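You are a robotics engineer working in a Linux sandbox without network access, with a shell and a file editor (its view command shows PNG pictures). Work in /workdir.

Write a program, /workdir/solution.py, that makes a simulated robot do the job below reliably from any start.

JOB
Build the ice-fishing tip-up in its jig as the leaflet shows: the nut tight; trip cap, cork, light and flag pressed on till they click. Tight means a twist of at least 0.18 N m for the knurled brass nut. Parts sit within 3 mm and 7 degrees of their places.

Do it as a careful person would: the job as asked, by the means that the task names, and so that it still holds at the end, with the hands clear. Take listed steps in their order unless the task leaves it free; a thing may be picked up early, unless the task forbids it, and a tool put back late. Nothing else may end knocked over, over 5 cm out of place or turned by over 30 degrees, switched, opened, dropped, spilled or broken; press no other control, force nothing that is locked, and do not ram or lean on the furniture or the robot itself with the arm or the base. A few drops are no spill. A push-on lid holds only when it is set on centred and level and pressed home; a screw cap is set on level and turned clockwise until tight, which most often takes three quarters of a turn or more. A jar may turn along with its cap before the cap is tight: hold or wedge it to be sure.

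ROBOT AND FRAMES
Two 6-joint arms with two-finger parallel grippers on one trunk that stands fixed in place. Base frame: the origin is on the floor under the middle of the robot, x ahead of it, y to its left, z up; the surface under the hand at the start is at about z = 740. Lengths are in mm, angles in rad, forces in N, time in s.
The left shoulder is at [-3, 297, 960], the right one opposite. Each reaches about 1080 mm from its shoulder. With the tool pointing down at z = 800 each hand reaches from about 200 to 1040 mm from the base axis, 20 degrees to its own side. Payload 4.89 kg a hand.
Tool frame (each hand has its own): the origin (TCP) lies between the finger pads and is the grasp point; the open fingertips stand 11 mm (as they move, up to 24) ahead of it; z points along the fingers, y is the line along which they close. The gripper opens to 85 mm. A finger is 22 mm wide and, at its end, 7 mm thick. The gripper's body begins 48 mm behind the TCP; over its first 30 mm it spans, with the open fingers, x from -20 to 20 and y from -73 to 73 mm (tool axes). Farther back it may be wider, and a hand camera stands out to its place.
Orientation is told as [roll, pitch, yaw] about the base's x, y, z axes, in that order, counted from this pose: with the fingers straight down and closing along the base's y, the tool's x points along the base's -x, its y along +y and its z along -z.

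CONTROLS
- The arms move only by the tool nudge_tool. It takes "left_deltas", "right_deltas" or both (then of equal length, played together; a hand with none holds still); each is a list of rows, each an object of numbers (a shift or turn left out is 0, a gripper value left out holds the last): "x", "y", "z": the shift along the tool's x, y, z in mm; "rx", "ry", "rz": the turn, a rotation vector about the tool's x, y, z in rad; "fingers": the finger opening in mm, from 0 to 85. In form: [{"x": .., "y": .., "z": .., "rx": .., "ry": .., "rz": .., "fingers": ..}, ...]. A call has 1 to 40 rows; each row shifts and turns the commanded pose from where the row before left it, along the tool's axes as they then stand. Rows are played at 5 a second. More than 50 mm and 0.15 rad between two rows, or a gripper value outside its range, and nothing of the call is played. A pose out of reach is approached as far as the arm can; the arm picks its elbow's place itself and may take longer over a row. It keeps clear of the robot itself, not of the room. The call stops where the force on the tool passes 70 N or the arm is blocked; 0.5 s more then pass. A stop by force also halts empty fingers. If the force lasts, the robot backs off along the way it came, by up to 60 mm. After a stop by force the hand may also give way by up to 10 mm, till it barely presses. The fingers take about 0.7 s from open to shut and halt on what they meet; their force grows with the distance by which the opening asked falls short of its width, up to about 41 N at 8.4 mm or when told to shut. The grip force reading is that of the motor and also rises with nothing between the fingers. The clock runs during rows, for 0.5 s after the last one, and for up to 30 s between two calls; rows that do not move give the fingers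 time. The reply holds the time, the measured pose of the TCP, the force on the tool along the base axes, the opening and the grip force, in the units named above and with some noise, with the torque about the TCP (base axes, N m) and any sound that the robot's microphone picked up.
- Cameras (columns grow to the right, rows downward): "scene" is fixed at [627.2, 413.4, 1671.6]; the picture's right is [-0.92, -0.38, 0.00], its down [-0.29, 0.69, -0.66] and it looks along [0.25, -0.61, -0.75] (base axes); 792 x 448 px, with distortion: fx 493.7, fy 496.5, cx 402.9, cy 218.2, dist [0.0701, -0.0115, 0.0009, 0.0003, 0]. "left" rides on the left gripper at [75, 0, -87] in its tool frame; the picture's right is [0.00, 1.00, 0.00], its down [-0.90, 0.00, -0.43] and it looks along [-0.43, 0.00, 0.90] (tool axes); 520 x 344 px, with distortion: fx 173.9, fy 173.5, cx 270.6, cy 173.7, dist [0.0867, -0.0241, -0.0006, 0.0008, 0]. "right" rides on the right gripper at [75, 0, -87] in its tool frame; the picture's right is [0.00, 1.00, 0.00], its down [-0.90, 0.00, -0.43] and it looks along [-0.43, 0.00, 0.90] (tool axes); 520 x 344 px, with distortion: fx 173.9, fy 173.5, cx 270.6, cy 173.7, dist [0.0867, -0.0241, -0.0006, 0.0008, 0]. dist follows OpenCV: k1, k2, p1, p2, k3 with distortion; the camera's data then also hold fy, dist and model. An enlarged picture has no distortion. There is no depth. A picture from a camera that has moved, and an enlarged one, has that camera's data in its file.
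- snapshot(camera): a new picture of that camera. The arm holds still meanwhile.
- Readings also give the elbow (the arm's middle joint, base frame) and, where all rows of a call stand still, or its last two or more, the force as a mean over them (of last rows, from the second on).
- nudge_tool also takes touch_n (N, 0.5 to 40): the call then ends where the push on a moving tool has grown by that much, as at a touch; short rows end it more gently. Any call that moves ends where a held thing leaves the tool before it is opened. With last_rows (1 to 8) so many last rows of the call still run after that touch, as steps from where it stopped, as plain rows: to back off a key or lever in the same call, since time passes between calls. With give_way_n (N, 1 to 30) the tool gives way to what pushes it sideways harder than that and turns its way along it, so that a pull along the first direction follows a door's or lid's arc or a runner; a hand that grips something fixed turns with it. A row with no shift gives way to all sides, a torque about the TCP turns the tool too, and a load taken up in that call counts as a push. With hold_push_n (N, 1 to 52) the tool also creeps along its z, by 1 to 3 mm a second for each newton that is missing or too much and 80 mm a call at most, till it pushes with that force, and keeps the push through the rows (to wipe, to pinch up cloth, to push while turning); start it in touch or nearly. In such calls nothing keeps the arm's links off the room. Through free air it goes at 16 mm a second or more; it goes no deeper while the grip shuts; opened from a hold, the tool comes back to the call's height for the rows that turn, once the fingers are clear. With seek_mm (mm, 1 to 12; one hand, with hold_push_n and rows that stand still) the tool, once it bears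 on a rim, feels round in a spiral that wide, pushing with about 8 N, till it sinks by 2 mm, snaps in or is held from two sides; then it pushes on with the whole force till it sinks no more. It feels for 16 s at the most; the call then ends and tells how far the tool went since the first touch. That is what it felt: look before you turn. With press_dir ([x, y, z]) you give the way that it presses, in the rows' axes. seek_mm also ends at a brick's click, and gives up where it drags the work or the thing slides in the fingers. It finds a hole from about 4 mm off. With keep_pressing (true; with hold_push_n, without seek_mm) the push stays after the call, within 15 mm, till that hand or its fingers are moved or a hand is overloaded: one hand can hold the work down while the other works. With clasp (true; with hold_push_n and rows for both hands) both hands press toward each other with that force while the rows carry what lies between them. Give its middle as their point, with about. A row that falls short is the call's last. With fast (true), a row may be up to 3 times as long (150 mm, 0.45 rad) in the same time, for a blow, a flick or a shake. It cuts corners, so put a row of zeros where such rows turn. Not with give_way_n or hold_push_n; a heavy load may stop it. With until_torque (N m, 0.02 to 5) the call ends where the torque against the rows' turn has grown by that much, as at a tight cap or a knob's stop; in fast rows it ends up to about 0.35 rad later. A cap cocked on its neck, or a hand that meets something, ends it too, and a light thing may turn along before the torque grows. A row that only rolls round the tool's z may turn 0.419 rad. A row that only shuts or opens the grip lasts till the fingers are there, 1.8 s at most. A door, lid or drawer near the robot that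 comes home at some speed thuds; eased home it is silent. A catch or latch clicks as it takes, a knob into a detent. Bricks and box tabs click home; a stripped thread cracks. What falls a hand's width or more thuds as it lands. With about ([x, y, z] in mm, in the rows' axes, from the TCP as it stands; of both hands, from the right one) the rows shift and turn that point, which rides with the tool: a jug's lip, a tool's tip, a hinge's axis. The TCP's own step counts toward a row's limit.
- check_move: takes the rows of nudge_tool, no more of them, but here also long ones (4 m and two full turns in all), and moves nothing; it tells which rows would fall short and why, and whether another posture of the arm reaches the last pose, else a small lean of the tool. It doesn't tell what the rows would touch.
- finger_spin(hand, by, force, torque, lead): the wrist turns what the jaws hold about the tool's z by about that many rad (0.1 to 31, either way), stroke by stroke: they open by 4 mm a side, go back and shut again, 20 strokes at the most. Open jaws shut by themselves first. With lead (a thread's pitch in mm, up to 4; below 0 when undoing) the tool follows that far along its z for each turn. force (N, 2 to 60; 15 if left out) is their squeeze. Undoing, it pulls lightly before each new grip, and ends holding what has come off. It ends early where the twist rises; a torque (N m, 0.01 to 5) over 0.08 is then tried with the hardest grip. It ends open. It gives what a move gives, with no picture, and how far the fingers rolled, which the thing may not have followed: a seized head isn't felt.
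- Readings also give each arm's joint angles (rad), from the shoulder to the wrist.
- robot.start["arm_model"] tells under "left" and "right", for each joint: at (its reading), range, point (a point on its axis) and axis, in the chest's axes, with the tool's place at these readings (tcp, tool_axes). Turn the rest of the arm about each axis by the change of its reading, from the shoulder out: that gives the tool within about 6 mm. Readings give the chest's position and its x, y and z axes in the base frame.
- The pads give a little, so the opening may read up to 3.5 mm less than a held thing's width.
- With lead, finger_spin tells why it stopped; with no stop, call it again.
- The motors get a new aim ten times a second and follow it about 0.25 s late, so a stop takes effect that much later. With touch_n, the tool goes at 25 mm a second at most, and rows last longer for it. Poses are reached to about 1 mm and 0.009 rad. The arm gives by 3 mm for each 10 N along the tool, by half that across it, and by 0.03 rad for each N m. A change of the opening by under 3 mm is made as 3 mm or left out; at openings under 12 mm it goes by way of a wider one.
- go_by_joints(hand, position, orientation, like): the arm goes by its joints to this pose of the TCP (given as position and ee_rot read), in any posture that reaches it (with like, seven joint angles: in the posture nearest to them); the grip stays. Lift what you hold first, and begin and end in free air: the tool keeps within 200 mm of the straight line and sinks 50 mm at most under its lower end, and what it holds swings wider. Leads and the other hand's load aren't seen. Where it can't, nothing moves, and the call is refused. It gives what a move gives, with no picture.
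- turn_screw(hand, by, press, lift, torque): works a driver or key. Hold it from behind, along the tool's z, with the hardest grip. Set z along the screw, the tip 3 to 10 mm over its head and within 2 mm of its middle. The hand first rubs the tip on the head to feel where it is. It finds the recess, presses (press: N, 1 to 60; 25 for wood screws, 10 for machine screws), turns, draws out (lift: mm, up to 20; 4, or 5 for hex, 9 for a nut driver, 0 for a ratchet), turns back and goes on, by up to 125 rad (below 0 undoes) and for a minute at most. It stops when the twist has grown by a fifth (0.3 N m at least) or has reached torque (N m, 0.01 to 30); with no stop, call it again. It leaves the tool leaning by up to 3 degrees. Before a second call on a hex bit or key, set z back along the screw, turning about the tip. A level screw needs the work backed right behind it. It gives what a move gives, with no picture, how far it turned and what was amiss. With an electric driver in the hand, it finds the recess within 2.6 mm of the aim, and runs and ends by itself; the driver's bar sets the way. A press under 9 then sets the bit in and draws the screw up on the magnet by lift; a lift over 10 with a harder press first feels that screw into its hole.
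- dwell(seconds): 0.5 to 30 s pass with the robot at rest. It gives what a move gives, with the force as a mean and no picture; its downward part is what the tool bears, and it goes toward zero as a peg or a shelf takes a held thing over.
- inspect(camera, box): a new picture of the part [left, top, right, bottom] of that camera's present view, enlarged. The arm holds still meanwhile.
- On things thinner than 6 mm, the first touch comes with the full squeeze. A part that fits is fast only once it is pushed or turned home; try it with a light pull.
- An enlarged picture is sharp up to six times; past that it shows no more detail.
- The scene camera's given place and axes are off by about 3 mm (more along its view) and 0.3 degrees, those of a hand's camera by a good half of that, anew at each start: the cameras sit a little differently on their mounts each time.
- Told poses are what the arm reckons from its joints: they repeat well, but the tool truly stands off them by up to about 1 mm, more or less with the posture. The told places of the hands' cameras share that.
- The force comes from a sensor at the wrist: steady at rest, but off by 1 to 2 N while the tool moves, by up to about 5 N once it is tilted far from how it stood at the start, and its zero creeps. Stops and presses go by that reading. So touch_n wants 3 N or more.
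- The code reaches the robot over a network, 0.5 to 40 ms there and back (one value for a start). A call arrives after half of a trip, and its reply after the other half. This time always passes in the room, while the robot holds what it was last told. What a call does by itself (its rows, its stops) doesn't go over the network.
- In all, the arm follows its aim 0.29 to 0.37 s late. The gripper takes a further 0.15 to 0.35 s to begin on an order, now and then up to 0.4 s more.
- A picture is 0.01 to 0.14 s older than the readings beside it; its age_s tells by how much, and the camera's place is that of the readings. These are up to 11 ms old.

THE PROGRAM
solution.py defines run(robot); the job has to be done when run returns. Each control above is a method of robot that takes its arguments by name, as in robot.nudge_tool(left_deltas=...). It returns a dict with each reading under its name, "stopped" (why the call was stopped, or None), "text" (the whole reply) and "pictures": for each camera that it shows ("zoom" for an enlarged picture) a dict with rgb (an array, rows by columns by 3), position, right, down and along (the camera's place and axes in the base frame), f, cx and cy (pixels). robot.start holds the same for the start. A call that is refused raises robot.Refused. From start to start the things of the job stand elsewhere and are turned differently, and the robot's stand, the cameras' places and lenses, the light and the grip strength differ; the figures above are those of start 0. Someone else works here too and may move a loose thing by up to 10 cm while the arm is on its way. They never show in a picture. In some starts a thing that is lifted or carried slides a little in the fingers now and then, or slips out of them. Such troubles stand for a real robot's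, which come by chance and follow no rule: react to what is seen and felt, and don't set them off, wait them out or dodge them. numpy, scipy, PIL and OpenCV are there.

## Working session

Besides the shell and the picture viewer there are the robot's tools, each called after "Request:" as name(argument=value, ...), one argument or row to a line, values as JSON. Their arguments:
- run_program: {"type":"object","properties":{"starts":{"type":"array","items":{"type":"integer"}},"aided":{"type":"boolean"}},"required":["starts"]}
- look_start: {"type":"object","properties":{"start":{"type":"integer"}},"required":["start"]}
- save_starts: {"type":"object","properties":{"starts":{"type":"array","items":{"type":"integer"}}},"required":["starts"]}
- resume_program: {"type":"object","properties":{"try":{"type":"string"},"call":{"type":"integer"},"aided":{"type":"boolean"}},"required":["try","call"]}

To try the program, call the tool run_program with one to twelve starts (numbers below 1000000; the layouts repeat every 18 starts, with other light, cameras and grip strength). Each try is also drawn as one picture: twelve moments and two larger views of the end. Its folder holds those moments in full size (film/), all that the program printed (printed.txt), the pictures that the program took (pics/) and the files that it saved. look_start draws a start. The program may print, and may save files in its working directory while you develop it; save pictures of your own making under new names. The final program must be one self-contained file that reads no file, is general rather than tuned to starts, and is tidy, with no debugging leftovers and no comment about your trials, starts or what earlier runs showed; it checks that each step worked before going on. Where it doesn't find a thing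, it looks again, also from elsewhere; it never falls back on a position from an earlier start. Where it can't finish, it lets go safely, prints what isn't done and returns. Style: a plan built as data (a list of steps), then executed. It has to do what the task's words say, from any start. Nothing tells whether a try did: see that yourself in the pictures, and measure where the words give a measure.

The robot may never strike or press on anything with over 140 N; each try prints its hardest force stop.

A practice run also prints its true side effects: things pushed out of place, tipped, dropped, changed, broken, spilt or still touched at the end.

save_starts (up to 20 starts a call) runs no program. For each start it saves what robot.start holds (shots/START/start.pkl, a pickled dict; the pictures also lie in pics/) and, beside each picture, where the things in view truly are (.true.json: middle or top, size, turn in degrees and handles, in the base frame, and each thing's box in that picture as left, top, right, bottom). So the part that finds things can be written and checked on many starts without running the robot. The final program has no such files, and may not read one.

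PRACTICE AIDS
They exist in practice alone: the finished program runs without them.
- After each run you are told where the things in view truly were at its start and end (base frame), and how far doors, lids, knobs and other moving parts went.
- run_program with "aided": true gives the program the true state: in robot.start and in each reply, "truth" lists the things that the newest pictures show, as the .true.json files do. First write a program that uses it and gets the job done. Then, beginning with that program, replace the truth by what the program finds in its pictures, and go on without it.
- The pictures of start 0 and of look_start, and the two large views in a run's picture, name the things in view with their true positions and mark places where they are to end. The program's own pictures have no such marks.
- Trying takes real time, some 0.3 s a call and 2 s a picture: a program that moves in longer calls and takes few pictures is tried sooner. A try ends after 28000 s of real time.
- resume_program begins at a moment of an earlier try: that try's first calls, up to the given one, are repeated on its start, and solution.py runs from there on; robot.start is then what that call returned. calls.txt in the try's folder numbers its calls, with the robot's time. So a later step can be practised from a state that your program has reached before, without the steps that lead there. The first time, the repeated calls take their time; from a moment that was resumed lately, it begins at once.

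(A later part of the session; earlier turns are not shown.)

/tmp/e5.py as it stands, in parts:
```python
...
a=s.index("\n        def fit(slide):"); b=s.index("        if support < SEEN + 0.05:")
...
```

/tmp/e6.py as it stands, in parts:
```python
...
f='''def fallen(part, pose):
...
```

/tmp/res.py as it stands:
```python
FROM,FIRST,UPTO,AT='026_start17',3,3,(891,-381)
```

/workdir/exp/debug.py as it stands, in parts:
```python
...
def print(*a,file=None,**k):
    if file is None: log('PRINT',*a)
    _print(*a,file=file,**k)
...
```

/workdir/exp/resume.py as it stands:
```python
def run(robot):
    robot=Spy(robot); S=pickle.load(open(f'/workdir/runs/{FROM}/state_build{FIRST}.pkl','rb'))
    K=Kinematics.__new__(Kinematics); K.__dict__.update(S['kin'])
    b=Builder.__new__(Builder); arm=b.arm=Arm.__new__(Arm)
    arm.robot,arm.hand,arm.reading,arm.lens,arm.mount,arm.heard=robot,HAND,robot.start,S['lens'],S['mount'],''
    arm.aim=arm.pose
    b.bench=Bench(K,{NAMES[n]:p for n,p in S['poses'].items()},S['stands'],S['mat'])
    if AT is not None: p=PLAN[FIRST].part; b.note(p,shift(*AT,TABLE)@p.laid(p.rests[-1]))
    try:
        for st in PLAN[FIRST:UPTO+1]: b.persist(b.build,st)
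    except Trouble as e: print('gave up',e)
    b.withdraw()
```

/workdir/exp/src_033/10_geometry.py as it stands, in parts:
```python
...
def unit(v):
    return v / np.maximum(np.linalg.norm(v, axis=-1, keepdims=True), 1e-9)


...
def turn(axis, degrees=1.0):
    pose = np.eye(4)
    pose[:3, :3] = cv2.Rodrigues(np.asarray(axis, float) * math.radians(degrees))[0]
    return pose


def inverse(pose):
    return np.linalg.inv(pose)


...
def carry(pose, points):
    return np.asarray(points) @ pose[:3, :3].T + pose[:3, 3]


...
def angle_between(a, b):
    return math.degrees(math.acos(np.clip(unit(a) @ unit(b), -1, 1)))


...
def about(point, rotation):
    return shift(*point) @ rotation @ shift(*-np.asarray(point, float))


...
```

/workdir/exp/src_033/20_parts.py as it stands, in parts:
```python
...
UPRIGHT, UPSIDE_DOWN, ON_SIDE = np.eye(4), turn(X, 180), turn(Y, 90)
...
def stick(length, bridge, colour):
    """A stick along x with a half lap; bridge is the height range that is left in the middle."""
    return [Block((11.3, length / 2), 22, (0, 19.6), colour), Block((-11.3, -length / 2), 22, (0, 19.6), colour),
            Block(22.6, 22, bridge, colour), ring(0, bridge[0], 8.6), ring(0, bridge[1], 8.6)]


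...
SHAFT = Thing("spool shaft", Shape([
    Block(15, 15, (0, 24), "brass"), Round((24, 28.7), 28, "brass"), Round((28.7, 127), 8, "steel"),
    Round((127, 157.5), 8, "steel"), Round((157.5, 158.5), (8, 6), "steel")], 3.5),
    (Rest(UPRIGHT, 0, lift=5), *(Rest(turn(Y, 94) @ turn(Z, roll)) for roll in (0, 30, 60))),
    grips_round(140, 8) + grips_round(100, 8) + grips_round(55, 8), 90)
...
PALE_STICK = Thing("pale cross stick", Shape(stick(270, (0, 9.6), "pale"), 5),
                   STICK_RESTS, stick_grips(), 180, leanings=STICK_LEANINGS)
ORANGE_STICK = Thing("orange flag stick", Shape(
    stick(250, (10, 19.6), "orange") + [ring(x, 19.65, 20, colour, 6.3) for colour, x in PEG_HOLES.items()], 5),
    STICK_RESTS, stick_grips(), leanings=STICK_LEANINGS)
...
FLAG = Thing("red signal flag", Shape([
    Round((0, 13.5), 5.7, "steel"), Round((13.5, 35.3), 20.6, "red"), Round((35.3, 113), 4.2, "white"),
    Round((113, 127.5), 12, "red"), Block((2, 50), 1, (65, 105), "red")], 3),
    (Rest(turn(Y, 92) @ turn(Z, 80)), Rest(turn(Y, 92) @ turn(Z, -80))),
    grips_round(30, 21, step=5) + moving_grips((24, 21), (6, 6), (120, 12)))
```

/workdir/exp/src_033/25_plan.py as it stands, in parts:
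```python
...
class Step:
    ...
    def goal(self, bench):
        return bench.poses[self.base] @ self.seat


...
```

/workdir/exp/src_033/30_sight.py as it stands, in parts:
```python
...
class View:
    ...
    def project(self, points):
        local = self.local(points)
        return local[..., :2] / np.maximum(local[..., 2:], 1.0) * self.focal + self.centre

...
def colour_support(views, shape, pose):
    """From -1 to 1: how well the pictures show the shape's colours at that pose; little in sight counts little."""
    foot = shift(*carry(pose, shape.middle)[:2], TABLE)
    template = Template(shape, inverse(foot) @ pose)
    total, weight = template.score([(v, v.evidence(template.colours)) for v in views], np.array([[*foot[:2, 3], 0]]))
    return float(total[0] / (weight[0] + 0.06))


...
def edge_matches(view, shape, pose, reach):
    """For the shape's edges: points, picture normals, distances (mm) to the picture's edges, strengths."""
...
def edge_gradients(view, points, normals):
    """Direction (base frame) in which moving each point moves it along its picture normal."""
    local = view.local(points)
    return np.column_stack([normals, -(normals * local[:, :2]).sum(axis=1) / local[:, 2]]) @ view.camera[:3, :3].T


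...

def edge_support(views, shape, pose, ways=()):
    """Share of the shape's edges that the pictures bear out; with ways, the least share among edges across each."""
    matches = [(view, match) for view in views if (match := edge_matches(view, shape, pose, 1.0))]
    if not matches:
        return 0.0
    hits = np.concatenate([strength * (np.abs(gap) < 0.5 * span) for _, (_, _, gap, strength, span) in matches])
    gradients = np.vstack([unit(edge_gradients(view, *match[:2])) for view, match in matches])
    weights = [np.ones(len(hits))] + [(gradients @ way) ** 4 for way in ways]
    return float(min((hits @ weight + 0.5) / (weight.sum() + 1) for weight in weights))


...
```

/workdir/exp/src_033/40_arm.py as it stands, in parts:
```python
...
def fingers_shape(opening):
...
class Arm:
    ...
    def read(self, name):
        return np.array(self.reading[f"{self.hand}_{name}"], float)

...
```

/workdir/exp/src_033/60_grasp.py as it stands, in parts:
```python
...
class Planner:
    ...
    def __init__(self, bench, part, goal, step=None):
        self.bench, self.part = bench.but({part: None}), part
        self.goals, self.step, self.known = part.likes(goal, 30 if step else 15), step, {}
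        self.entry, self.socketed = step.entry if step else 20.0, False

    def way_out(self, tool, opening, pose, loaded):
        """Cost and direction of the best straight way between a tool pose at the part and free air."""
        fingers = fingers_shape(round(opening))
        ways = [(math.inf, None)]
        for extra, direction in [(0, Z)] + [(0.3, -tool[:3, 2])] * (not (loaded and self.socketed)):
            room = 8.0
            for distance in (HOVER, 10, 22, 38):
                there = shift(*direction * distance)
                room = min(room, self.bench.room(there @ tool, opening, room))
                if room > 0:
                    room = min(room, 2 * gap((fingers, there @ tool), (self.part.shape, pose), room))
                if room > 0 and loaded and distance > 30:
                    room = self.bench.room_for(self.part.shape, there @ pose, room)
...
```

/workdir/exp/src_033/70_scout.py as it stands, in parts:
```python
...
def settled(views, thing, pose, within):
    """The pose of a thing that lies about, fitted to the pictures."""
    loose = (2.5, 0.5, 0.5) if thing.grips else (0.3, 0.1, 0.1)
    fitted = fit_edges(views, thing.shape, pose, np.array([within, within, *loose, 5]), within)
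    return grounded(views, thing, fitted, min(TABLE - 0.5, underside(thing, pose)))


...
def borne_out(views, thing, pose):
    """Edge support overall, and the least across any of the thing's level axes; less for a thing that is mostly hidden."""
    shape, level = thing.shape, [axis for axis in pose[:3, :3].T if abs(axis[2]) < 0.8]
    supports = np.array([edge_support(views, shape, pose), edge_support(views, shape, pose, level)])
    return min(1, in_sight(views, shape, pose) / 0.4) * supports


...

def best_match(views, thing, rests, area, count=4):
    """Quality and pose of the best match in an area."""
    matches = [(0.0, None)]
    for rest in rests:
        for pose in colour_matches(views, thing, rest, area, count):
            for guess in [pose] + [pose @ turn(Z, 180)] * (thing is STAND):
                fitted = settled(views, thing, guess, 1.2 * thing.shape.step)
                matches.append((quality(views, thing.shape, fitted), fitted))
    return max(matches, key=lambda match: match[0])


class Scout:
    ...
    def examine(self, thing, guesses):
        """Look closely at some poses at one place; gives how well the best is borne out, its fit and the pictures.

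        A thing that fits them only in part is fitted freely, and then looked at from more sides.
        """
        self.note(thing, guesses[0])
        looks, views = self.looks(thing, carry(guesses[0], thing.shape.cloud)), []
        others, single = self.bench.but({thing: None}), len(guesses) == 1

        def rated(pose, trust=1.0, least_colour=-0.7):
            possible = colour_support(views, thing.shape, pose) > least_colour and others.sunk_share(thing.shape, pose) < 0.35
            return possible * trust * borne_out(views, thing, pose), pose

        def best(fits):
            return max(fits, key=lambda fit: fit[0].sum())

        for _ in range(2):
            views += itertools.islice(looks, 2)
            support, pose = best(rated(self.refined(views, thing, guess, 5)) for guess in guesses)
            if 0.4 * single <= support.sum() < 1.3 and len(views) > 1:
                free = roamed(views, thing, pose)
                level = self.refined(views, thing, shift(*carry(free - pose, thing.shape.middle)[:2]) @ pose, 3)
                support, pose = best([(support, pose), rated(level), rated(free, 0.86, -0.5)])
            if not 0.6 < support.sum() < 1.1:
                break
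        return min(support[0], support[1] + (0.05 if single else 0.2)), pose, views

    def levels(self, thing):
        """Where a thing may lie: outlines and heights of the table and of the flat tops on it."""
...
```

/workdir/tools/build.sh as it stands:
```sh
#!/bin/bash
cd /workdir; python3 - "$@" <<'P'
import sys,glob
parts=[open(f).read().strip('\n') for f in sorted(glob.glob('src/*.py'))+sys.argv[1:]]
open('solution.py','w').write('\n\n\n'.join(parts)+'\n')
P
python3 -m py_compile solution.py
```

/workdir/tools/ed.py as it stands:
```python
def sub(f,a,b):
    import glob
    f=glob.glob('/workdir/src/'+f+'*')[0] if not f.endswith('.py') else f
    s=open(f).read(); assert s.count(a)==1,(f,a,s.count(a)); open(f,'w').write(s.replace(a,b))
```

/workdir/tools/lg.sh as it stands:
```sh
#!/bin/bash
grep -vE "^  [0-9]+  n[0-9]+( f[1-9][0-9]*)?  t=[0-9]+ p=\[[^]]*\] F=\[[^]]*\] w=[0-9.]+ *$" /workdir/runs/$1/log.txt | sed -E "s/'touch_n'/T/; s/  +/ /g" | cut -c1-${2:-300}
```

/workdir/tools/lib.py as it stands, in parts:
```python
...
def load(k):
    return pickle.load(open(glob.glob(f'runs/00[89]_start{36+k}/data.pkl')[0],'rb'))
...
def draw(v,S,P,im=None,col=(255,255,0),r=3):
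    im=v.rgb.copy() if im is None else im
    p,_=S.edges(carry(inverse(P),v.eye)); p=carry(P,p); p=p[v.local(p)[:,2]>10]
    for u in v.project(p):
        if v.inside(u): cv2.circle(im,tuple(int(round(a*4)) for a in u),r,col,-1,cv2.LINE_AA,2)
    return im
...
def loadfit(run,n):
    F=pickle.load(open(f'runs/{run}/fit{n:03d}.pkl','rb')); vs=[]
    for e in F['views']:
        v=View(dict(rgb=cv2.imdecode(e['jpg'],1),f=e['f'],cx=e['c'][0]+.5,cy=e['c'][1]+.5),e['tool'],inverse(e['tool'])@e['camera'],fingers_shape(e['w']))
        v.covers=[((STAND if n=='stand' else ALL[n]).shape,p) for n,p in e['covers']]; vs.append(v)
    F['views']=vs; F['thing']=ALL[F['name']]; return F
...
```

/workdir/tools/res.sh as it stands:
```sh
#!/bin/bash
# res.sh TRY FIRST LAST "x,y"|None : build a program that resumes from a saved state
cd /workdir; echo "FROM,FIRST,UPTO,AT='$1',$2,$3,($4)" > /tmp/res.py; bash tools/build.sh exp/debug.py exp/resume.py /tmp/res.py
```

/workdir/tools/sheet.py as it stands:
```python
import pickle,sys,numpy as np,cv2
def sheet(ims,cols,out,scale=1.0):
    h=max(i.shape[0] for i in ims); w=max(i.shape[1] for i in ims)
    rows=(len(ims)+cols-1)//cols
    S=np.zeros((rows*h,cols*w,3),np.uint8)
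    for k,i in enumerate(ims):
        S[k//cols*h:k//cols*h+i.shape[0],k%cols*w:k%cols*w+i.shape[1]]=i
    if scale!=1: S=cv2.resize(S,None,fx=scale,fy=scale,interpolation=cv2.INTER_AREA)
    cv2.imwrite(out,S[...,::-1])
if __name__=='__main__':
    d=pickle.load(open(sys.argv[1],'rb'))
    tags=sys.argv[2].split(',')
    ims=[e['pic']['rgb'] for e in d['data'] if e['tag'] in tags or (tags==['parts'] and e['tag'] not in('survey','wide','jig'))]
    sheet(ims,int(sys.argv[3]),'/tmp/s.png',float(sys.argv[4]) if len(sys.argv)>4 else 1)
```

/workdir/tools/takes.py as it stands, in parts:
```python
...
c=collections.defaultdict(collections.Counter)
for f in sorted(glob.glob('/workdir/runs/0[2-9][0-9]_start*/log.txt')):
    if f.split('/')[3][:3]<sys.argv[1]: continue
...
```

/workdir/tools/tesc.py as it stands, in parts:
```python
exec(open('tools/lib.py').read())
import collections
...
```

View /tmp/a.png

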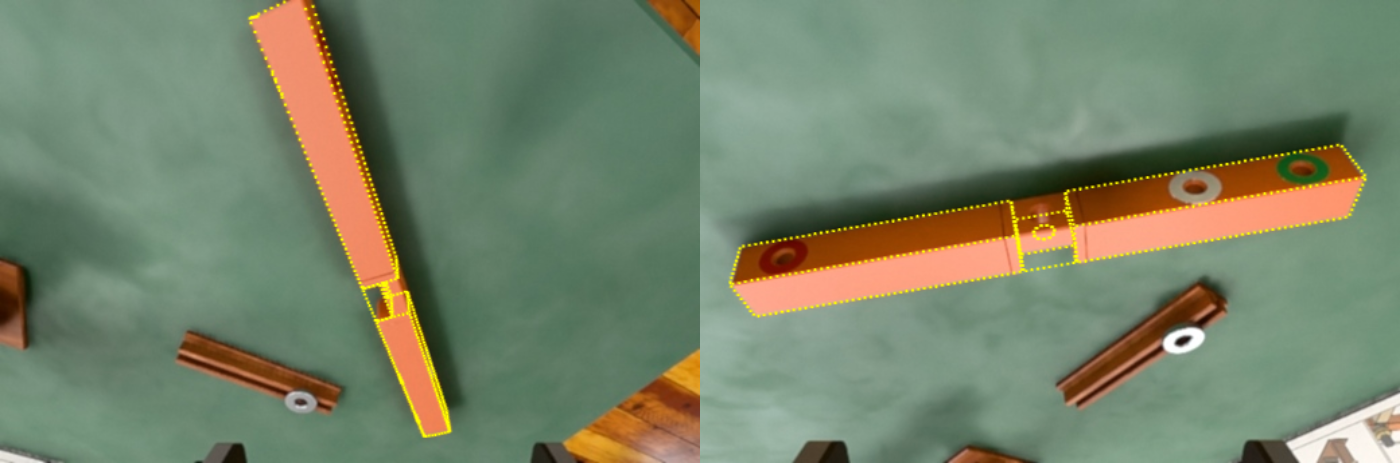

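```bash
cd /workdir; nproc; cat > tools/flips.py <<'E'
exec(open('tools/lib.py').read())
import multiprocessing as mp, random, re
def tally(views,shape,pose):
    ms=[m for v in views if (m:=edge_matches(v,shape,pose,1.0))]
    if not ms: return 0,0
    h=np.concatenate([s*(np.abs(g)<0.5*sp) for _,_,g,s,sp in ms]); return h.sum(),len(h)
def one(job):
    run,n=job; F=loadfit(run,n); t=F['thing']; P=F['out']; vs=F['views']; m=carry(P,t.shape.middle)
    alts={'same':P}
    if t.period==360 or abs(P[2,2])<0.5 and not t.reversible: alts['yaw']=about(m,turn(Z,180))@P
    if not t.reversible and t is not SHAFT and t is not FLAG and (abs(P[2,2])>0.5 or 'stick' in t.name):
        alts['x']=P@about(t.shape.middle,turn(X,180))
        if t is ORANGE_STICK: alts['y']=P@about(t.shape.middle,turn(Y,180)); alts['z']=P@about(t.shape.middle,turn(Z,180))
    out={}
    for k,Q in alts.items():
        Q=settled(vs,t,Q,5); out[k]=(borne_out(vs,t,Q).sum(),*tally(vs,t.shape,Q),colour_support(vs,t.shape,Q))
    return run,n,t.name,np.round(P[2,:3],1),out
jobs=[]
for d in sorted(glob.glob('runs/03[123]_start*')):
    for l in open(d+'/log.txt'):
        if (m:=re.match(r'FIT (\d+) confirm (\w+).*score (\S+)',l)) and float(m[3])>=0.5 and m[2] not in('washer','shaft','tube'): jobs.append((os.path.basename(d),int(m[1])))
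print(len(jobs))
with mp.Pool(os.cpu_count()) as p: R=p.map(one,jobs,4)
pickle.dump(R,open('exp/flips.pkl','wb'))
E
time OMP_NUM_THREADS=1 OPENBLAS_NUM_THREADS=1 python tools/flips.py
cat > /tmp/fl.py <<'E'
import pickle,numpy as np,collections
R=pickle.load(open('/workdir/exp/flips.pkl','rb'))
T=collections.defaultdict(list)
for run,n,name,up,o in R:
    if len(o)<2: continue
    s=o['same']; N=max(v[2] for v in o.values())
    sc={'share':lambda v:v[0]/2,'llr.4':lambda v:(v[1]-0.4*v[2])/N,'llr.3':lambda v:(v[1]-0.3*v[2])/N,'col':lambda v:v[3]}
    mg={k:f(s)-max(f(v) for a,v in o.items() if a!='same') for k,f in sc.items()}
    T[name,tuple(np.round(up).astype(int))if 'stick' in name else int(round(up[2]))].append(list(mg.values()))
    if min(mg['share'],mg['llr.4'])<0: print(run,n,name,up,{k:round(float(v),3) for k,v in mg.items()})
for k,v in sorted(T.items(),key=str):
    v=np.array(v); print(k,len(v),'median',np.round(np.median(v,0),3),'min',np.round(v.min(0),3))
E
python /tmp/fl.py
```

```text
2
409
031_start203 21 pale cross stick [0. 0. 1.] {'share': -0.018, 'llr.4': -0.015, 'llr.3': -0.017, 'col': 0.063}
032_start214 24 pale cross stick [0. 0. 1.] {'share': -0.039, 'llr.4': 0.023, 'llr.3': 0.023, 'col': 0.02}
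033_start11 31 pale cross stick [-0. -0.  1.] {'share': -0.015, 'llr.4': 0.043, 'llr.3': 0.042, 'col': 0.022}
033_start14 30 orange flag stick [-0. -0.  1.] {'share': -0.008, 'llr.4': 0.08, 'llr.3': 0.08, 'col': 0.106}
033_start14 36 orange flag stick [ 0. -0. -1.] {'share': -0.011, 'llr.4': -0.002, 'llr.3': -0.002, 'col': -0.021}
033_start14 39 orange flag stick [-0. -1.  0.] {'share': -0.003, 'llr.4': -0.04, 'llr.3': -0.068, 'col': 0.037}
033_start14 42 orange flag stick [ 0.  0. -1.] {'share': -0.011, 'llr.4': -0.002, 'llr.3': -0.002, 'col': 0.031}
033_start14 44 orange flag stick [ 0.  0. -1.] {'share': -0.002, 'llr.4': -0.002, 'llr.3': -0.002, 'col': 0.023}
033_start14 47 orange flag stick [ 0.  0. -1.] {'share': 0.003, 'llr.4': -0.006, 'llr.3': -0.006, 'col': 0.041}
033_start14 50 orange flag stick [ 0.  0. -1.] {'share': -0.003, 'llr.4': -0.003, 'llr.3': -0.003, 'col': 0.033}
033_start14 54 orange flag stick [ 0.  0. -1.] {'share': -0.007, 'llr.4': -0.002, 'llr.3': -0.002, 'col': 0.064}
033_start14 60 orange flag stick [-0.  0. -1.] {'share': -0.009, 'llr.4': 0.0, 'llr.3': 0.0, 'col': -0.058}
033_start14 65 orange flag stick [ 0.  0. -1.] {'share': -0.008, 'llr.4': -0.004, 'llr.3': -0.004, 'col': 0.044}
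033_start14 68 orange flag stick [ 0.  0. -1.] {'share': -0.003, 'llr.4': -0.002, 'llr.3': -0.002, 'col': 0.045}
033_start14 71 orange flag stick [-0. -0. -1.] {'share': -0.003, 'llr.4': -0.002, 'llr.3': -0.002, 'col': -0.047}
033_start14 74 orange flag stick [-0. -0. -1.] {'share': -0.016, 'llr.4': -0.002, 'llr.3': -0.002, 'col': -0.069}
033_start14 75 orange flag stick [-0. -0. -1.] {'share': -0.005, 'llr.4': -0.0, 'llr.3': -0.0, 'col': -0.072}
033_start14 78 orange flag stick [-0. -0. -1.] {'share': -0.006, 'llr.4': -0.005, 'llr.3': -0.005, 'col': -0.056}
033_start14 81 orange flag stick [ 0.  0. -1.] {'share': -0.012, 'llr.4': -0.005, 'llr.3': -0.005, 'col': 0.031}
033_start14 84 orange flag stick [-0.  0. -1.] {'share': -0.068, 'llr.4': -0.016, 'llr.3': -0.017, 'col': -0.068}
033_start14 85 orange flag stick [-0.  0. -1.] {'share': -0.025, 'llr.4': -0.008, 'llr.3': -0.008, 'col': -0.089}
033_start14 88 orange flag stick [-0. -0. -1.] {'share': 0.004, 'llr.4': -0.0, 'llr.3': -0.0, 'col': -0.05}
033_start14 96 orange flag stick [ 0. -0. -1.] {'share': -0.011, 'llr.4': -0.002, 'llr.3': -0.002, 'col': -0.055}
033_start14 102 orange flag stick [ 0.  0. -1.] {'share': 0.007, 'llr.4': -0.004, 'llr.3': -0.004, 'col': 0.055}
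033_start14 107 orange flag stick [-0.  0. -1.] {'share': -0.005, 'llr.4': -0.002, 'llr.3': -0.002, 'col': 0.023}
033_start14 110 orange flag stick [ 0.  0. -1.] {'share': -0.01, 'llr.4': -0.006, 'llr.3': -0.006, 'col': 0.05}
033_start14 113 orange flag stick [ 0.  0. -1.] {'share': 0.005, 'llr.4': -0.001, 'llr.3': -0.001, 'col': 0.054}
033_start14 116 orange flag stick [-0. -0. -1.] {'share': 0.001, 'llr.4': -0.003, 'llr.3': -0.003, 'col': -0.039}
033_start16 32 orange flag stick [-0. -0.  1.] {'share': -0.008, 'llr.4': -0.008, 'llr.3': -0.017, 'col': 0.096}
033_start7 26 pale cross stick [-0. -0.  1.] {'share': -0.003, 'llr.4': 0.038, 'llr.3': 0.038, 'col': 0.021}
('black trip cap', 0) 1 median [0.483 0.44  0.44  0.787] min [0.483 0.44  0.44  0.787]
('black trip cap', 1) 43 median [0.256 0.241 0.242 0.458] min [0.051 0.055 0.057 0.137]
('green strike light', 0) 62 median [0.293 0.337 0.339 0.654] min [0.154 0.226 0.238 0.279]
('hook cork', -1) 1 median [0.435 0.439 0.464 0.095] min [0.435 0.439 0.464 0.095]
('hook cork', 0) 49 median [0.534 0.508 0.519 0.423] min [0.352 0.368 0.368 0.033]
('knurled brass nut', 1) 50 median [0.324 0.169 0.134 0.028] min [ 0.239  0.112  0.077 -0.024]
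('line spool', 1) 39 median [0.513 0.496 0.519 0.331] min [0.326 0.341 0.364 0.218]
('orange flag stick', (np.int64(0), np.int64(-1), np.int64(0))) 2 median [ 0.022  0.005 -0.009  0.009] min [-0.003 -0.04  -0.068 -0.018]
('orange flag stick', (np.int64(0), np.int64(0), np.int64(-1))) 30 median [-0.003 -0.002 -0.002  0.023] min [-0.068 -0.016 -0.017 -0.089]
('orange flag stick', (np.int64(0), np.int64(0), np.int64(1))) 41 median [0.08  0.082 0.082 0.126] min [-0.008 -0.008 -0.017  0.02 ]
('pale cross stick', (np.int64(0), np.int64(0), np.int64(1))) 38 median [0.061 0.056 0.055 0.02 ] min [-0.039 -0.015 -0.017 -0.014]
('red signal flag', 0) 53 median [0.733 0.702 0.713 1.336] min [0.363 0.281 0.297 0.487]
real	1m9.276s
user	2m13.421s
sys	0m2.883s
```

```bash
cd /workdir; cat tools/ed.py; cat > /tmp/e1.py <<'E'
exec(open('tools/ed.py').read())
sub('30','''def edge_support(views, shape, pose, ways=()):
    """Share of the shape's edges that the pictures bear out; with ways, the least share among edges across each."""
    matches = [(view, match) for view in views if (match := edge_matches(view, shape, pose, 1.0))]
    if not matches:
        return 0.0
    hits = np.concatenate([strength * (np.abs(gap) < 0.5 * span) for _, (_, _, gap, strength, span) in matches])
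    gradients = np.vstack([unit(edge_gradients(view, *match[:2])) for view, match in matches])
    weights = [np.ones(len(hits))] + [(gradients @ way) ** 4 for way in ways]
    return float(min((hits @ weight + 0.5) / (weight.sum() + 1) for weight in weights))
''','''def edge_hits(views, shape, pose):
    """For the shape's edge points in sight: how well the pictures bear them out, and the directions across them."""
    hits, across = [np.empty(0)], [np.empty((0, 3))]
    for view in views:
        if match := edge_matches(view, shape, pose, 1.0):
            points, normals, gap, strength, span = match
            hits.append(strength * (np.abs(gap) < 0.5 * span))
            across.append(unit(edge_gradients(view, points, normals)))
    return np.concatenate(hits), np.vstack(across)


def edge_support(views, shape, pose, ways=()):
    """Share of the shape's edges that the pictures bear out; with ways, the least share among edges across each."""
    hits, across = edge_hits(views, shape, pose)
    weights = [np.ones(len(hits))] + [(across @ way) ** 4 for way in ways]
    return float(min((hits @ weight + 0.5) / (weight.sum() + 1) for weight in weights)) if len(hits) else 0.0
''')
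sub('70','''def best_match(''','''def right_way_round(views, stick, pose):
    """Of a stick's four poses with one outline, that whose notch and rings show best."""
    shape = stick.shape
    poses = [pose] + [settled(views, stick, pose @ about(shape.middle, turn(axis, 180)), 2) for axis in (X, Y, Z)]
    hits = [edge_hits(views, shape, pose)[0] for pose in poses]
    merits = [(hit - 0.4).sum() / max(1, *map(len, hits)) + 0.3 * colour_support(views, shape, pose)
              for hit, pose in zip(hits, poses)]
    return poses[np.argmax(merits)]


def best_match(''')
sub('70','''                break
        return min(support[0], support[1] + (0.05 if single else 0.2)), pose, views
''','''                break
        if thing in (PALE_STICK, ORANGE_STICK) and not single:
            pose = right_way_round(views, thing, pose)
        return min(support[0], support[1] + (0.05 if single else 0.2)), pose, views
''')
sub('60','''        self.entry, self.socketed = step.entry if step else 20.0, False

    def way_out(self, tool, opening, pose, loaded):
        """Cost and direction of the best straight way between a tool pose at the part and free air."""
        fingers = fingers_shape(round(opening))
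        ways = [(math.inf, None)]
        for extra, direction in [(0, Z)] + [(0.3, -tool[:3, 2])] * (not (loaded and self.socketed)):
''','''        self.entry, self.socketed = step.entry if step else 20.0, False
        self.tips_over = any(angle_between(rest.tipped[2, :3], goal[2, :3]) < 5 for rest in part.leanings)

    def way_out(self, tool, opening, pose, loaded):
        """Cost and direction of the best straight way between a tool pose at the part and free air.

        A part that tips over comes to lie on the lower finger, which then has to be drawn out lengthwise.
        """
        fingers = fingers_shape(round(opening))
        upward = [(0, Z)] * (loaded or not self.tips_over)
        lengthwise = [(0.3, -tool[:3, 2])] * (not (loaded and self.socketed))
        ways = [(math.inf, None)]
        for extra, direction in upward + lengthwise:
''')
E
python /tmp/e1.py; cat > /tmp/t.py <<'E'
exec(open('tools/lib.py').read())
import re
n=bad=0
for d in sorted(glob.glob('runs/03[123]_start*')):
    for l in open(d+'/log.txt'):
        if (m:=re.match(r'FIT (\d+) confirm stick.*score (\S+)',l)) and float(m[2])>=0.5:
            F=loadfit(os.path.basename(d),int(m[1])); P=F['out']; Q=right_way_round(F['views'],F['thing'],P); n+=1
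            ch=P[:3,2]@Q[:3,2]<0 or (F['thing'] is ORANGE_STICK and P[2,2]>0.5 and P[:3,0]@Q[:3,0]<0)
            if ch: print(d,m[1],F['name'],np.round(P[2,:3],1),np.round(Q[2,:3],1),np.round(P[:3,2],1),np.round(Q[:3,2],1))
print(n)
E
python /tmp/t.py; ls runs/033_start14/*.pkl | grep state; grep -n "^ *37[0-9] " runs/033_start14/log.txt | cut -c1-100
```

```text
def sub(f,a,b):
    import glob
    f=glob.glob('/workdir/src/'+f+'*')[0] if not f.endswith('.py') else f
    s=open(f).read(); assert s.count(a)==1,(f,a,s.count(a)); open(f,'w').write(s.replace(a,b))
111
runs/033_start14/state_build0.pkl
runs/033_start14/state_build1.pkl
runs/033_start14/state_build2.pkl
runs/033_start14/state_build3.pkl
runs/033_start14/state_build4.pkl
runs/033_start14/state_build5.pkl
runs/033_start14/state_clear1.pkl
runs/033_start14/state_clear10.pkl
runs/033_start14/state_clear11.pkl
runs/033_start14/state_clear2.pkl
runs/033_start14/state_clear3.pkl
runs/033_start14/state_clear4.pkl
runs/033_start14/state_clear5.pkl
runs/033_start14/state_clear6.pkl
runs/033_start14/state_clear7.pkl
runs/033_start14/state_clear8.pkl
runs/033_start14/state_clear9.pkl
384:  370  n1 f0  t=890 p=[802.0, 16.6, 780.1] F=[0.1, -1.4, 0.8] w=22.1 
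385:  371  n7  t=893 p=[801.8, 15.6, 840.0] F=[0.1, -1.4, -0.4] w=22.1 
387:  372  n15  t=896 p=[750.3, -18.1, 804.1] F=[-1.2, -0.3, -1.8] w=22.1 
388:  373  n6 {'touch_n': 5.0} t=898 p=[750.3, -17.7, 781.3] F=[-1.0, -0.6, -0.9] w=22.1 
390:  374  n16 {'touch_n': 3.5} t=901 p=[750.8, -17.5, 772.8] F=[-0.4, -0.3, 0.0] w=22.1 stopped in 
392:  375  n1 f32  t=903 p=[750.7, -17.7, 773.4] F=[-1.6, -0.1, 1.8] w=32.0 
393:  376  n5 {'touch_n': 10.0} t=906 p=[751.0, -17.6, 832.9] F=[-0.7, -0.1, -1.0] w=32.0 
395:  377  n1 f85  t=907 p=[751.0, -17.6, 832.8] F=[-0.7, 0.0, -1.4] w=85.3 
396:  378  n14  t=911 p=[729.1, -84.2, 897.2] F=[0.8, -1.3, -0.4] w=85.3 
```

```bash
cd /workdir; cat > /tmp/f39.py <<'E'
exec(open('tools/lib.py').read())
F=loadfit('033_start14',39); t=F['thing']; P=F['out']; vs=F['views']; shape=t.shape
ims=[]
for w in (2,5):
  for k,ax in zip('-XYZ',(None,X,Y,Z)):
    Q=P if ax is None else settled(vs,t,P@about(shape.middle,turn(ax,180)),w); h=edge_hits(vs,shape,Q)[0]
    print(w,k,len(h),round(h.sum()),round((h-0.4).sum()/1000,3),round(colour_support(vs,shape,Q),2),[ (len(x),round(x.sum())) for x in [edge_hits([v],shape,Q)[0] for v in vs]])
    if w==5: ims.append(draw(vs[1],shape,Q,r=2))
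ims=[cv2.resize(i,(700,463))[100:350] for i in ims]
cv2.imwrite('/tmp/a.png',np.vstack([np.hstack(ims[:2]),np.hstack(ims[2:])])[:,:,::-1])
E
python /tmp/f39.py
```

```text
2 - 872 657 0.308 0.4 [(419, 305), (453, 352)]
2 X 1211 809 0.325 0.32 [(568, 349), (643, 460)]
2 Y 1214 794 0.308 0.17 [(570, 343), (644, 451)]
2 Z 872 627 0.278 0.37 [(419, 276), (453, 351)]
5 - 872 657 0.308 0.4 [(419, 305), (453, 352)]
5 X 1211 823 0.338 0.3 [(567, 341), (644, 482)]
5 Y 1214 791 0.305 0.16 [(570, 338), (644, 453)]
5 Z 872 636 0.287 0.36 [(419, 279), (453, 356)]
```

View /tmp/a.png

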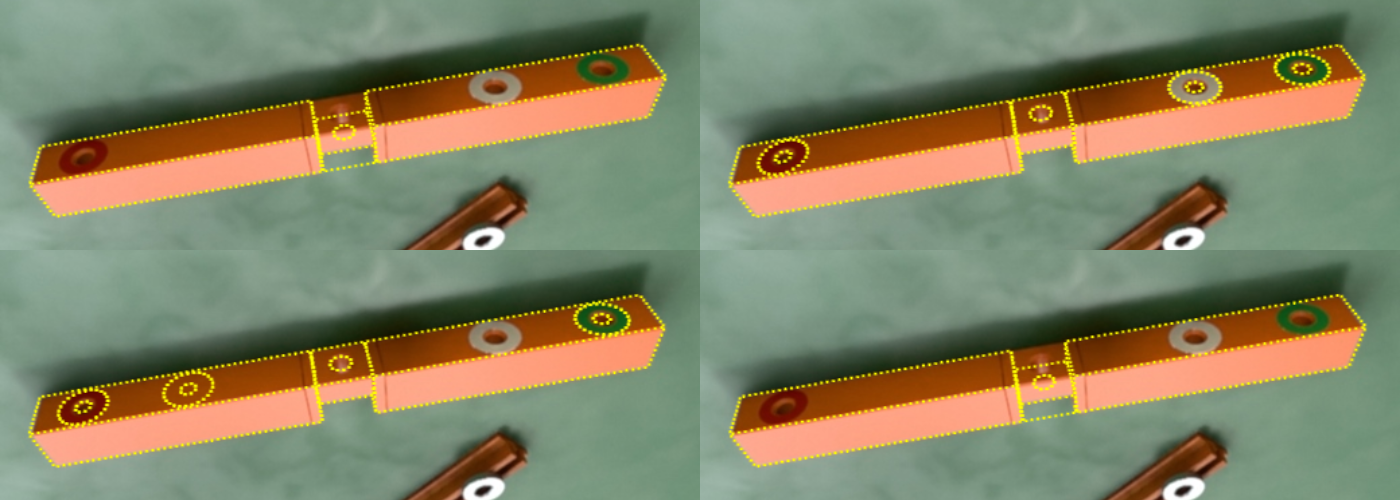

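```bash
cd /workdir; cat > /tmp/fl.py <<'E'
import pickle,numpy as np,collections
R=[r for r in pickle.load(open('/workdir/exp/flips.pkl','rb')) if 'stick' in r[2]]
for pen in (0.15,0.25,0.33,0.4):
  for cw in (0.15,0.3,0.5):
    M=collections.defaultdict(list)
    for run,n,name,up,o in R:
        N=max(v[2] for v in o.values()); f=lambda v:(v[1]-pen*v[2])/N+cw*v[3]
        if (run,n)==('033_start14',39): M['39'].append(f(o['x'])-max(f(v) for a,v in o.items() if a!='x')); continue
        same=['same']+(['yaw','z'] if up[2]<-0.5 and 'orange' in name else [])
        M[name[:4]+str(int(round(up[2])))].append(max(f(o[k]) for k in same if k in o)-max(f(v) for a,v in o.items() if a not in same))
    print(pen,cw,{k:np.round(np.sort(v)[:2],3).tolist() for k,v in M.items()})
E
python /tmp/fl.py
```

```text
0.15 0.15 {'pale1': [-0.009999999776482582, 0.003000000026077032], 'oran1': [0.04100000113248825, 0.07999999821186066], 'oran0': [0.05900000035762787], 'oran-1': [0.06300000101327896, 0.07999999821186066], '39': [0.04699999839067459]}
0.15 0.3 {'pale1': [-0.0, 0.00800000037997961], 'oran1': [0.11400000005960464, 0.13899999856948853], 'oran0': [0.0689999982714653], 'oran-1': [0.12600000202655792, 0.15399999916553497], '39': [0.06800000369548798]}
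0.15 0.5 {'pale1': [0.012000000104308128, 0.014000000432133675], 'oran1': [0.1899999976158142, 0.21799999475479126], 'oran0': [0.08100000023841858], 'oran-1': [0.20999999344348907, 0.25200000405311584], '39': [0.05999999865889549]}
0.25 0.15 {'pale1': [-0.00800000037997961, 0.004000000189989805], 'oran1': [0.050999999046325684, 0.07999999821186066], 'oran0': [0.05999999865889549], 'oran-1': [0.09600000083446503, 0.11599999666213989], '39': [0.04800000041723251]}
0.25 0.3 {'pale1': [0.0010000000474974513, 0.008999999612569809], 'oran1': [0.12300000339746475, 0.13899999856948853], 'oran0': [0.0689999982714653], 'oran-1': [0.1599999964237213, 0.1899999976158142], '39': [0.052000001072883606]}
0.25 0.5 {'pale1': [0.014000000432133675, 0.01600000075995922], 'oran1': [0.15700000524520874, 0.1940000057220459], 'oran0': [0.08100000023841858], 'oran-1': [0.24400000274181366, 0.28299999237060547], '39': [0.032999999821186066]}
0.33 0.15 {'pale1': [-0.006000000052154064, 0.004999999888241291], 'oran1': [0.057999998331069946, 0.07999999821186066], 'oran0': [0.05999999865889549], 'oran-1': [0.12300000339746475, 0.14499999582767487], '39': [0.04500000178813934]}
0.33 0.3 {'pale1': [0.003000000026077032, 0.009999999776482582], 'oran1': [0.11100000143051147, 0.13899999856948853], 'oran0': [0.0689999982714653], 'oran-1': [0.1860000044107437, 0.2150000035762787], '39': [0.029999999329447746]}
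0.33 0.5 {'pale1': [0.01600000075995922, 0.017000000923871994], 'oran1': [0.12999999523162842, 0.1679999977350235], 'oran0': [0.07699999958276749], 'oran-1': [0.2709999978542328, 0.30799999833106995], '39': [0.009999999776482582]}
0.4 0.15 {'pale1': [-0.004999999888241291, 0.007000000216066837], 'oran1': [0.06499999761581421, 0.07999999821186066], 'oran0': [0.05999999865889549], 'oran-1': [0.1469999998807907, 0.1679999977350235], '39': [0.02500000037252903]}
0.4 0.3 {'pale1': [0.004000000189989805, 0.010999999940395355], 'oran1': [0.08799999952316284, 0.13899999856948853], 'oran0': [0.0689999982714653], 'oran-1': [0.20999999344348907, 0.2370000034570694], '39': [0.009999999776482582]}
0.4 0.5 {'pale1': [0.017000000923871994, 0.017999999225139618], 'oran1': [0.10700000077486038, 0.1459999978542328], 'oran0': [0.06700000166893005], 'oran-1': [0.2939999997615814, 0.32899999618530273], '39': [-0.008999999612569809]}
```

```bash
cd /workdir; python - <<'E'
exec(open('tools/ed.py').read())
sub('70','turn(axis, 180)), 2) for','turn(axis, 180)), 4) for')
sub('70','(hit - 0.4).sum()','(hit - 0.25).sum()')
E
cat > /tmp/f39.py <<'E'
exec(open('tools/lib.py').read())
rows=[]
for run,n in (('031_start203',21),('032_start214',24)):
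  F=loadfit(run,n); t=F['thing']; P=F['out']; vs=F['views']; shape=t.shape; ims=[]
  for v in vs[:2]:
    c=v.project(carry(P,shape.middle)).astype(int); c=np.clip(c,70,v.size-70)
    for Q in (None,P,settled(vs,t,P@about(shape.middle,turn(X,180)),4)):
        im=v.rgb if Q is None else draw(v,shape,Q,r=2,col=(0,0,255)); ims.append(cv2.resize(im[c[1]-60:c[1]+60,c[0]-60:c[0]+60],(230,230),interpolation=cv2.INTER_CUBIC))
  rows.append(np.hstack(ims))
cv2.imwrite('/tmp/a.png',np.vstack(rows)[:,:,::-1])
E
python /tmp/f39.py; python /tmp/t.py
```

```text
runs/033_start14 39 orange flag stick [-0. -1.  0.] [-0.  1. -0.] [ 0.7 -0.7  0. ] [-0.7  0.7 -0. ]
111
```

View /tmp/a.png

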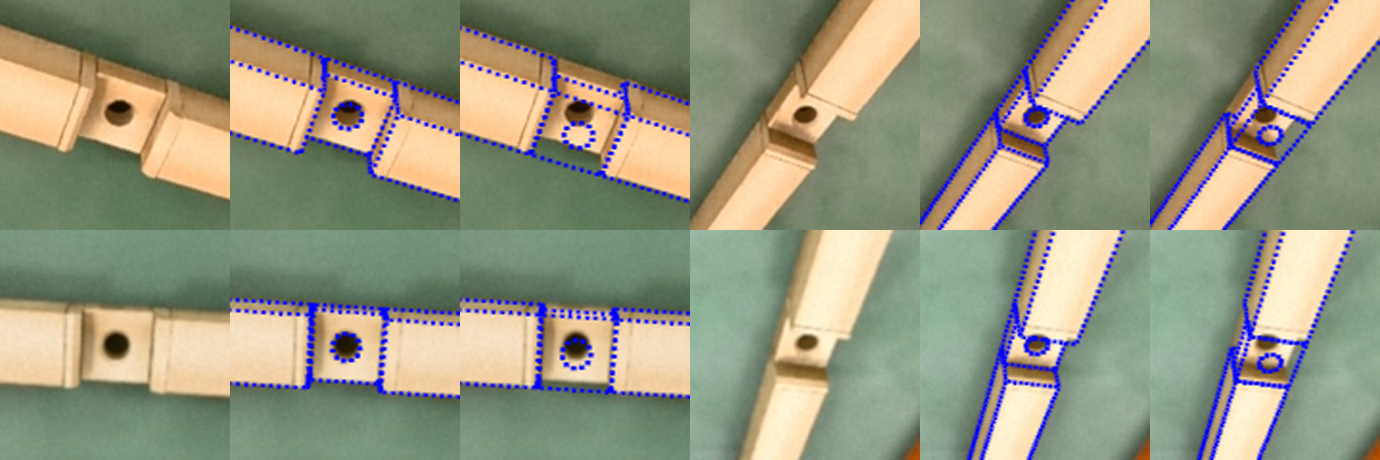

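```bash
cd /workdir; cat > /tmp/t2.py <<'E'
exec(open('tools/lib.py').read())
import collections
R=[r for r in pickle.load(open('exp/flips.pkl','rb')) if 'stick' in r[2]]; D=[]
for run,n,name,up,o in R:
    F=loadfit(run,n); t=F['thing']; vs=F['views']; shape=t.shape; P=F['out']; flips=[UPRIGHT]+[about(shape.middle,turn(a,180)) for a in (X,Y,Z)]
    if (run,n)==('033_start14',39): P=settled(vs,t,P@flips[1],5)
    same=[0,3] if t is PALE_STICK or up[2]<-0.5 else [0]
    for start in (0,1):  # fitted right, or fitted the wrong way round
        Q=P if start==0 else settled(vs,t,P@flips[1],4)@inverse(flips[1])
        D.append((name[:4]+str(int(round(up[2])))+'rw'[start],same,[(edge_hits(vs,shape,Q@f)[0],colour_support(vs,shape,Q@f)) for f in flips]))
for pen in (0.15,0.25,0.4):
  for cw in (0.15,0.3,0.5):
    M=collections.defaultdict(list)
    for k,same,a in D:
        N=max(len(h) for h,_ in a); s=[(h-pen).sum()/N+cw*c for h,c in a]
        M[k].append(max(s[i] for i in same)-max(s[i] for i in range(4) if i not in same))
    print(pen,cw,' '.join(f'{k}:{min(v):.3f}/{np.median(v):.3f}' for k,v in M.items()))
E
python /tmp/t2.py
```

```text
0.15 0.15 pale1r:0.012/0.058 pale1w:-0.018/0.056 oran1r:0.120/0.153 oran1w:0.100/0.148 oran0r:0.039/0.048 oran0w:0.030/0.033 oran-1r:0.066/0.114 oran-1w:0.062/0.099
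0.15 0.3 pale1r:0.014/0.062 pale1w:-0.019/0.058 oran1r:0.180/0.227 oran1w:0.159/0.222 oran0r:0.060/0.064 oran0w:0.046/0.048 oran-1r:0.129/0.187 oran-1w:0.125/0.176
0.15 0.5 pale1r:0.016/0.063 pale1w:-0.020/0.060 oran1r:0.235/0.304 oran1w:0.193/0.292 oran0r:0.049/0.065 oran0w:0.046/0.052 oran-1r:0.213/0.288 oran-1w:0.208/0.277
0.25 0.15 pale1r:0.014/0.059 pale1w:-0.016/0.058 oran1r:0.120/0.153 oran1w:0.100/0.148 oran0r:0.039/0.048 oran0w:0.030/0.033 oran-1r:0.099/0.146 oran-1w:0.096/0.134
0.25 0.3 pale1r:0.016/0.063 pale1w:-0.017/0.060 oran1r:0.180/0.224 oran1w:0.158/0.214 oran0r:0.037/0.052 oran0w:0.035/0.040 oran-1r:0.162/0.220 oran-1w:0.158/0.208
0.25 0.5 pale1r:0.018/0.065 pale1w:-0.018/0.062 oran1r:0.198/0.278 oran1w:0.161/0.266 oran0r:0.021/0.051 oran0w:0.018/0.036 oran-1r:0.246/0.322 oran-1w:0.242/0.311
0.4 0.15 pale1r:0.017/0.062 pale1w:-0.013/0.060 oran1r:0.119/0.152 oran1w:0.100/0.145 oran0r:0.007/0.032 oran0w:0.006/0.021 oran-1r:0.150/0.195 oran-1w:0.146/0.183
0.4 0.3 pale1r:0.019/0.065 pale1w:-0.014/0.063 oran1r:0.129/0.204 oran1w:0.109/0.188 oran0r:-0.005/0.031 oran0w:-0.007/0.014 oran-1r:0.213/0.269 oran-1w:0.208/0.258
0.4 0.5 pale1r:0.021/0.068 pale1w:-0.015/0.065 oran1r:0.143/0.231 oran1w:0.112/0.217 oran0r:-0.021/0.030 oran0w:-0.024/0.004 oran-1r:0.297/0.371 oran-1w:0.292/0.363
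```

```bash
cd /workdir; bash tools/res.sh 033_start14 5 6 "703,-62"
```

```text
(no output)
```

Request:
resume_program(
  try="033_start14",
  call=378,
  aided=true,
)

```text
start 14: the program ran to its end; ended at 1181 s after 125 calls; force stops 0; side effects: none; picture: runs/035_start14/film.png
truly, at the start (base frame, mm): spool shaft middle [910.0, -560.0, 824.0], turned -90.0 degrees; line spool middle [811.0, -600.0, 758.0], turned -5.0 degrees; red drag washer middle [870.0, -90.0, 756.0], turned -90.0 degrees; black guide tube middle [650.0, -544.0, 758.0], turned -85.0 degrees; pale cross stick middle [719.0, -113.0, 750.0], turned -120.0 degrees; orange flag stick middle [1030.0, -189.0, 750.0], turned 88.0 degrees; steel top washer middle [870.0, -35.0, 756.0], turned -90.0 degrees; knurled brass nut middle [967.0, -666.0, 747.0], turned -168.0 degrees; black trip cap middle [674.0, -614.0, 749.0], turned -162.0 degrees; red signal flag middle [827.0, -438.0, 748.0], turned 9.0 degrees; green strike light middle [950.0, -557.0, 749.0], turned 57.0 degrees; hook cork middle [843.0, -493.0, 749.0], turned -107.0 degrees
truly, at the end (base frame, mm): spool shaft middle [890.0, -335.0, 824.0], turned -90.0 degrees; line spool middle [891.0, -335.0, 793.0], turned -63.0 degrees; red drag washer middle [890.0, -335.0, 813.0], turned 177.0 degrees; black guide tube middle [890.0, -335.0, 833.0], turned -55.0 degrees; pale cross stick middle [890.0, -335.0, 861.0], turned 90.0 degrees; orange flag stick middle [890.0, -335.0, 861.0], turned 180.0 degrees; steel top washer middle [890.0, -335.0, 873.0], turned -166.0 degrees; knurled brass nut middle [967.0, -666.0, 747.0], turned -168.0 degrees; black trip cap middle [674.0, -614.0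, 749.0], turned -162.0 degrees; red signal flag middle [728.0, -428.0, 747.0], turned -105.0 degrees; green strike light middle [950.0, -557.0, 749.0], turned 57.0 degrees; hook cork middle [843.0, -493.0, 749.0], turned -107.0 degrees
```

```bash
cd /workdir; bash tools/lg.sh 035_start14 170 | grep -E "take|confirm|PRINT|STEP|seat"
```

```text
STEP 5 orange flag stick call 0
FIT 1 confirm stick moved [ 0.7 0.6 -0.3] [-0. -0.1 -0.2] edge 0.14/0.09 at [703.7 -61.4 759.4] err [ 0.7 0.6 -0.5] n1 score 0.00 up [ 0. 0. -1.]
FIT 2 confirm stick moved [-0.1 -0.4 0. ] [-0. -0.4 -0. ] edge 0.85/0.65 at [703.4 -62.2 761. ] err [ 0.4 -0.2 1.2] n6 score 0.83 up [ 0. 0. -1.]
> take orange flag stick cost 7.1 w22 tilt 15/55 slide 4.0 goal [763.7 -25. 760.4] [554s]
FIT 4 confirm stick moved [ 8.7 -8. -2.8] [-41.7 -41.8 -0. ] edge 0.57/0.50 at [766.1 -26.8 761.7] err [0.8 0.6 0.9] n1 score 0.49 up [ 0. 0.1 -1. ]
FIT 5 confirm stick moved [-0.2 -0.4 -0.1] [ -1.3 1.1 180. ] edge 0.73/0.65 at [773.3 -34.3 751.9] err [0.3 0.6 0.8] n8 score 0.80 up [ 0. -1. -0.]
> take orange flag stick cost 7.1 w20 tilt 15/55 slide 4.0 goal [762.2 -23.5 746.5] [625s]
FIT 7 confirm stick moved [ 5.8 -6.9 -3.4] [-39.4 -39.9 0.4] edge 0.47/0.32 at [770.9 -33.1 751.4] err [-0.1 1.8 1. ] n1 score 0.40 up [ 0. -1. -0.]
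FIT 8 confirm stick moved [ 0.2 -0.4 -0.3] [-0.1 0.1 -0.1] edge 0.77/0.74 at [764.6 -27.3 740.9] err [0.6 0.7 0.8] n8 score 0.77 up [ 0. -0. 1.]
> take orange flag stick cost 0.7 w22 tilt 0/0 slide 0.0 goal [ 890.5 -334.6 850.9] [692s]
FIT 12 seat stick moved [ 0.1 -0.2 1.1] [ 0. 0.2 -0.1] edge 0.75/0.67 at [ 890.5 -334.8 851.9] err [0.5 0.2 0.8] yaw -180.0/180.0 askew False fastened False
STEP 6 steel top washer call 98
FIT 13 confirm washer moved [ 0.5 -0.1 -0.7] [0. 0. 0.] edge 0.96/0.94 at [870.4 -34.4 754.3] err [0.4 0.6 0.2] n1 score 0.96 up [0. 0. 1.]
> take steel top washer cost 2.6 w22 tilt 15/15 slide 12.0 goal [ 890.8 -334.5 870.9] [739s]
FIT 17 seat washer moved [-0.4 -0.1 0.6] [-0. -0. 0.] edge 0.91/0.85 at [ 890.5 -334.6 871.5] err [0.4 0.4 0.4] askew False fastened False
```

```bash
cd /workdir; python - <<'E'
exec(open('tools/ed.py').read())
sub('70','''    """Of a stick's four poses with one outline, that whose notch and rings show best."""
    shape = stick.shape
    poses = [pose] + [settled(views, stick, pose @ about(shape.middle, turn(axis, 180)), 4) for axis in (X, Y, Z)]
''','''    """Of a stick's eight poses with about one outline, that whose notch and rings show best."""
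    shape, turns = stick.shape, [rest.tipped @ turn(Z, yaw) for rest in stick.rests for yaw in (0, 180)]
    poses = [settled(views, stick, pose @ about(shape.middle, turned), 4) for turned in turns]
''')
sub('70','''        if thing in (PALE_STICK, ORANGE_STICK) and not single:
''','''        as_expected = single and angle_between(pose[2, :3], guesses[0][2, :3]) < 15
        if thing in (PALE_STICK, ORANGE_STICK) and not as_expected:
''')
E
sed -i "s#runs/03\[123\]_start\*#runs/03[1235]_start*#; s/float(m\[2\])>=0.5/float(m[2])>=0.38/; s/ch=P\[:3,2\]@Q\[:3,2\]<0 /ch=P[:3,2]@Q[:3,2]<0.5 /" /tmp/t.py; time python /tmp/t.py
```

```text
runs/031_start203 21 pale cross stick [0. 0. 1.] [-0. -1.  0.] [-0. -0.  1.] [1.  0.3 0. ]
runs/033_start14 39 orange flag stick [-0. -1.  0.] [-0.  1. -0.] [ 0.7 -0.7  0. ] [-0.7  0.7 -0. ]
runs/035_start14 4 orange flag stick [ 0.   0.1 -1. ] [-0.   1.  -0.1] [ 0.1 -0.1 -1. ] [-0.7  0.7 -0.1]
runs/035_start14 7 orange flag stick [ 0. -1. -0.] [ 0. -0.  1.] [-0.7  0.7 -0. ] [-0.  0.  1.]
116
real	1m48.286s
user	1m47.864s
sys	0m0.854s
```

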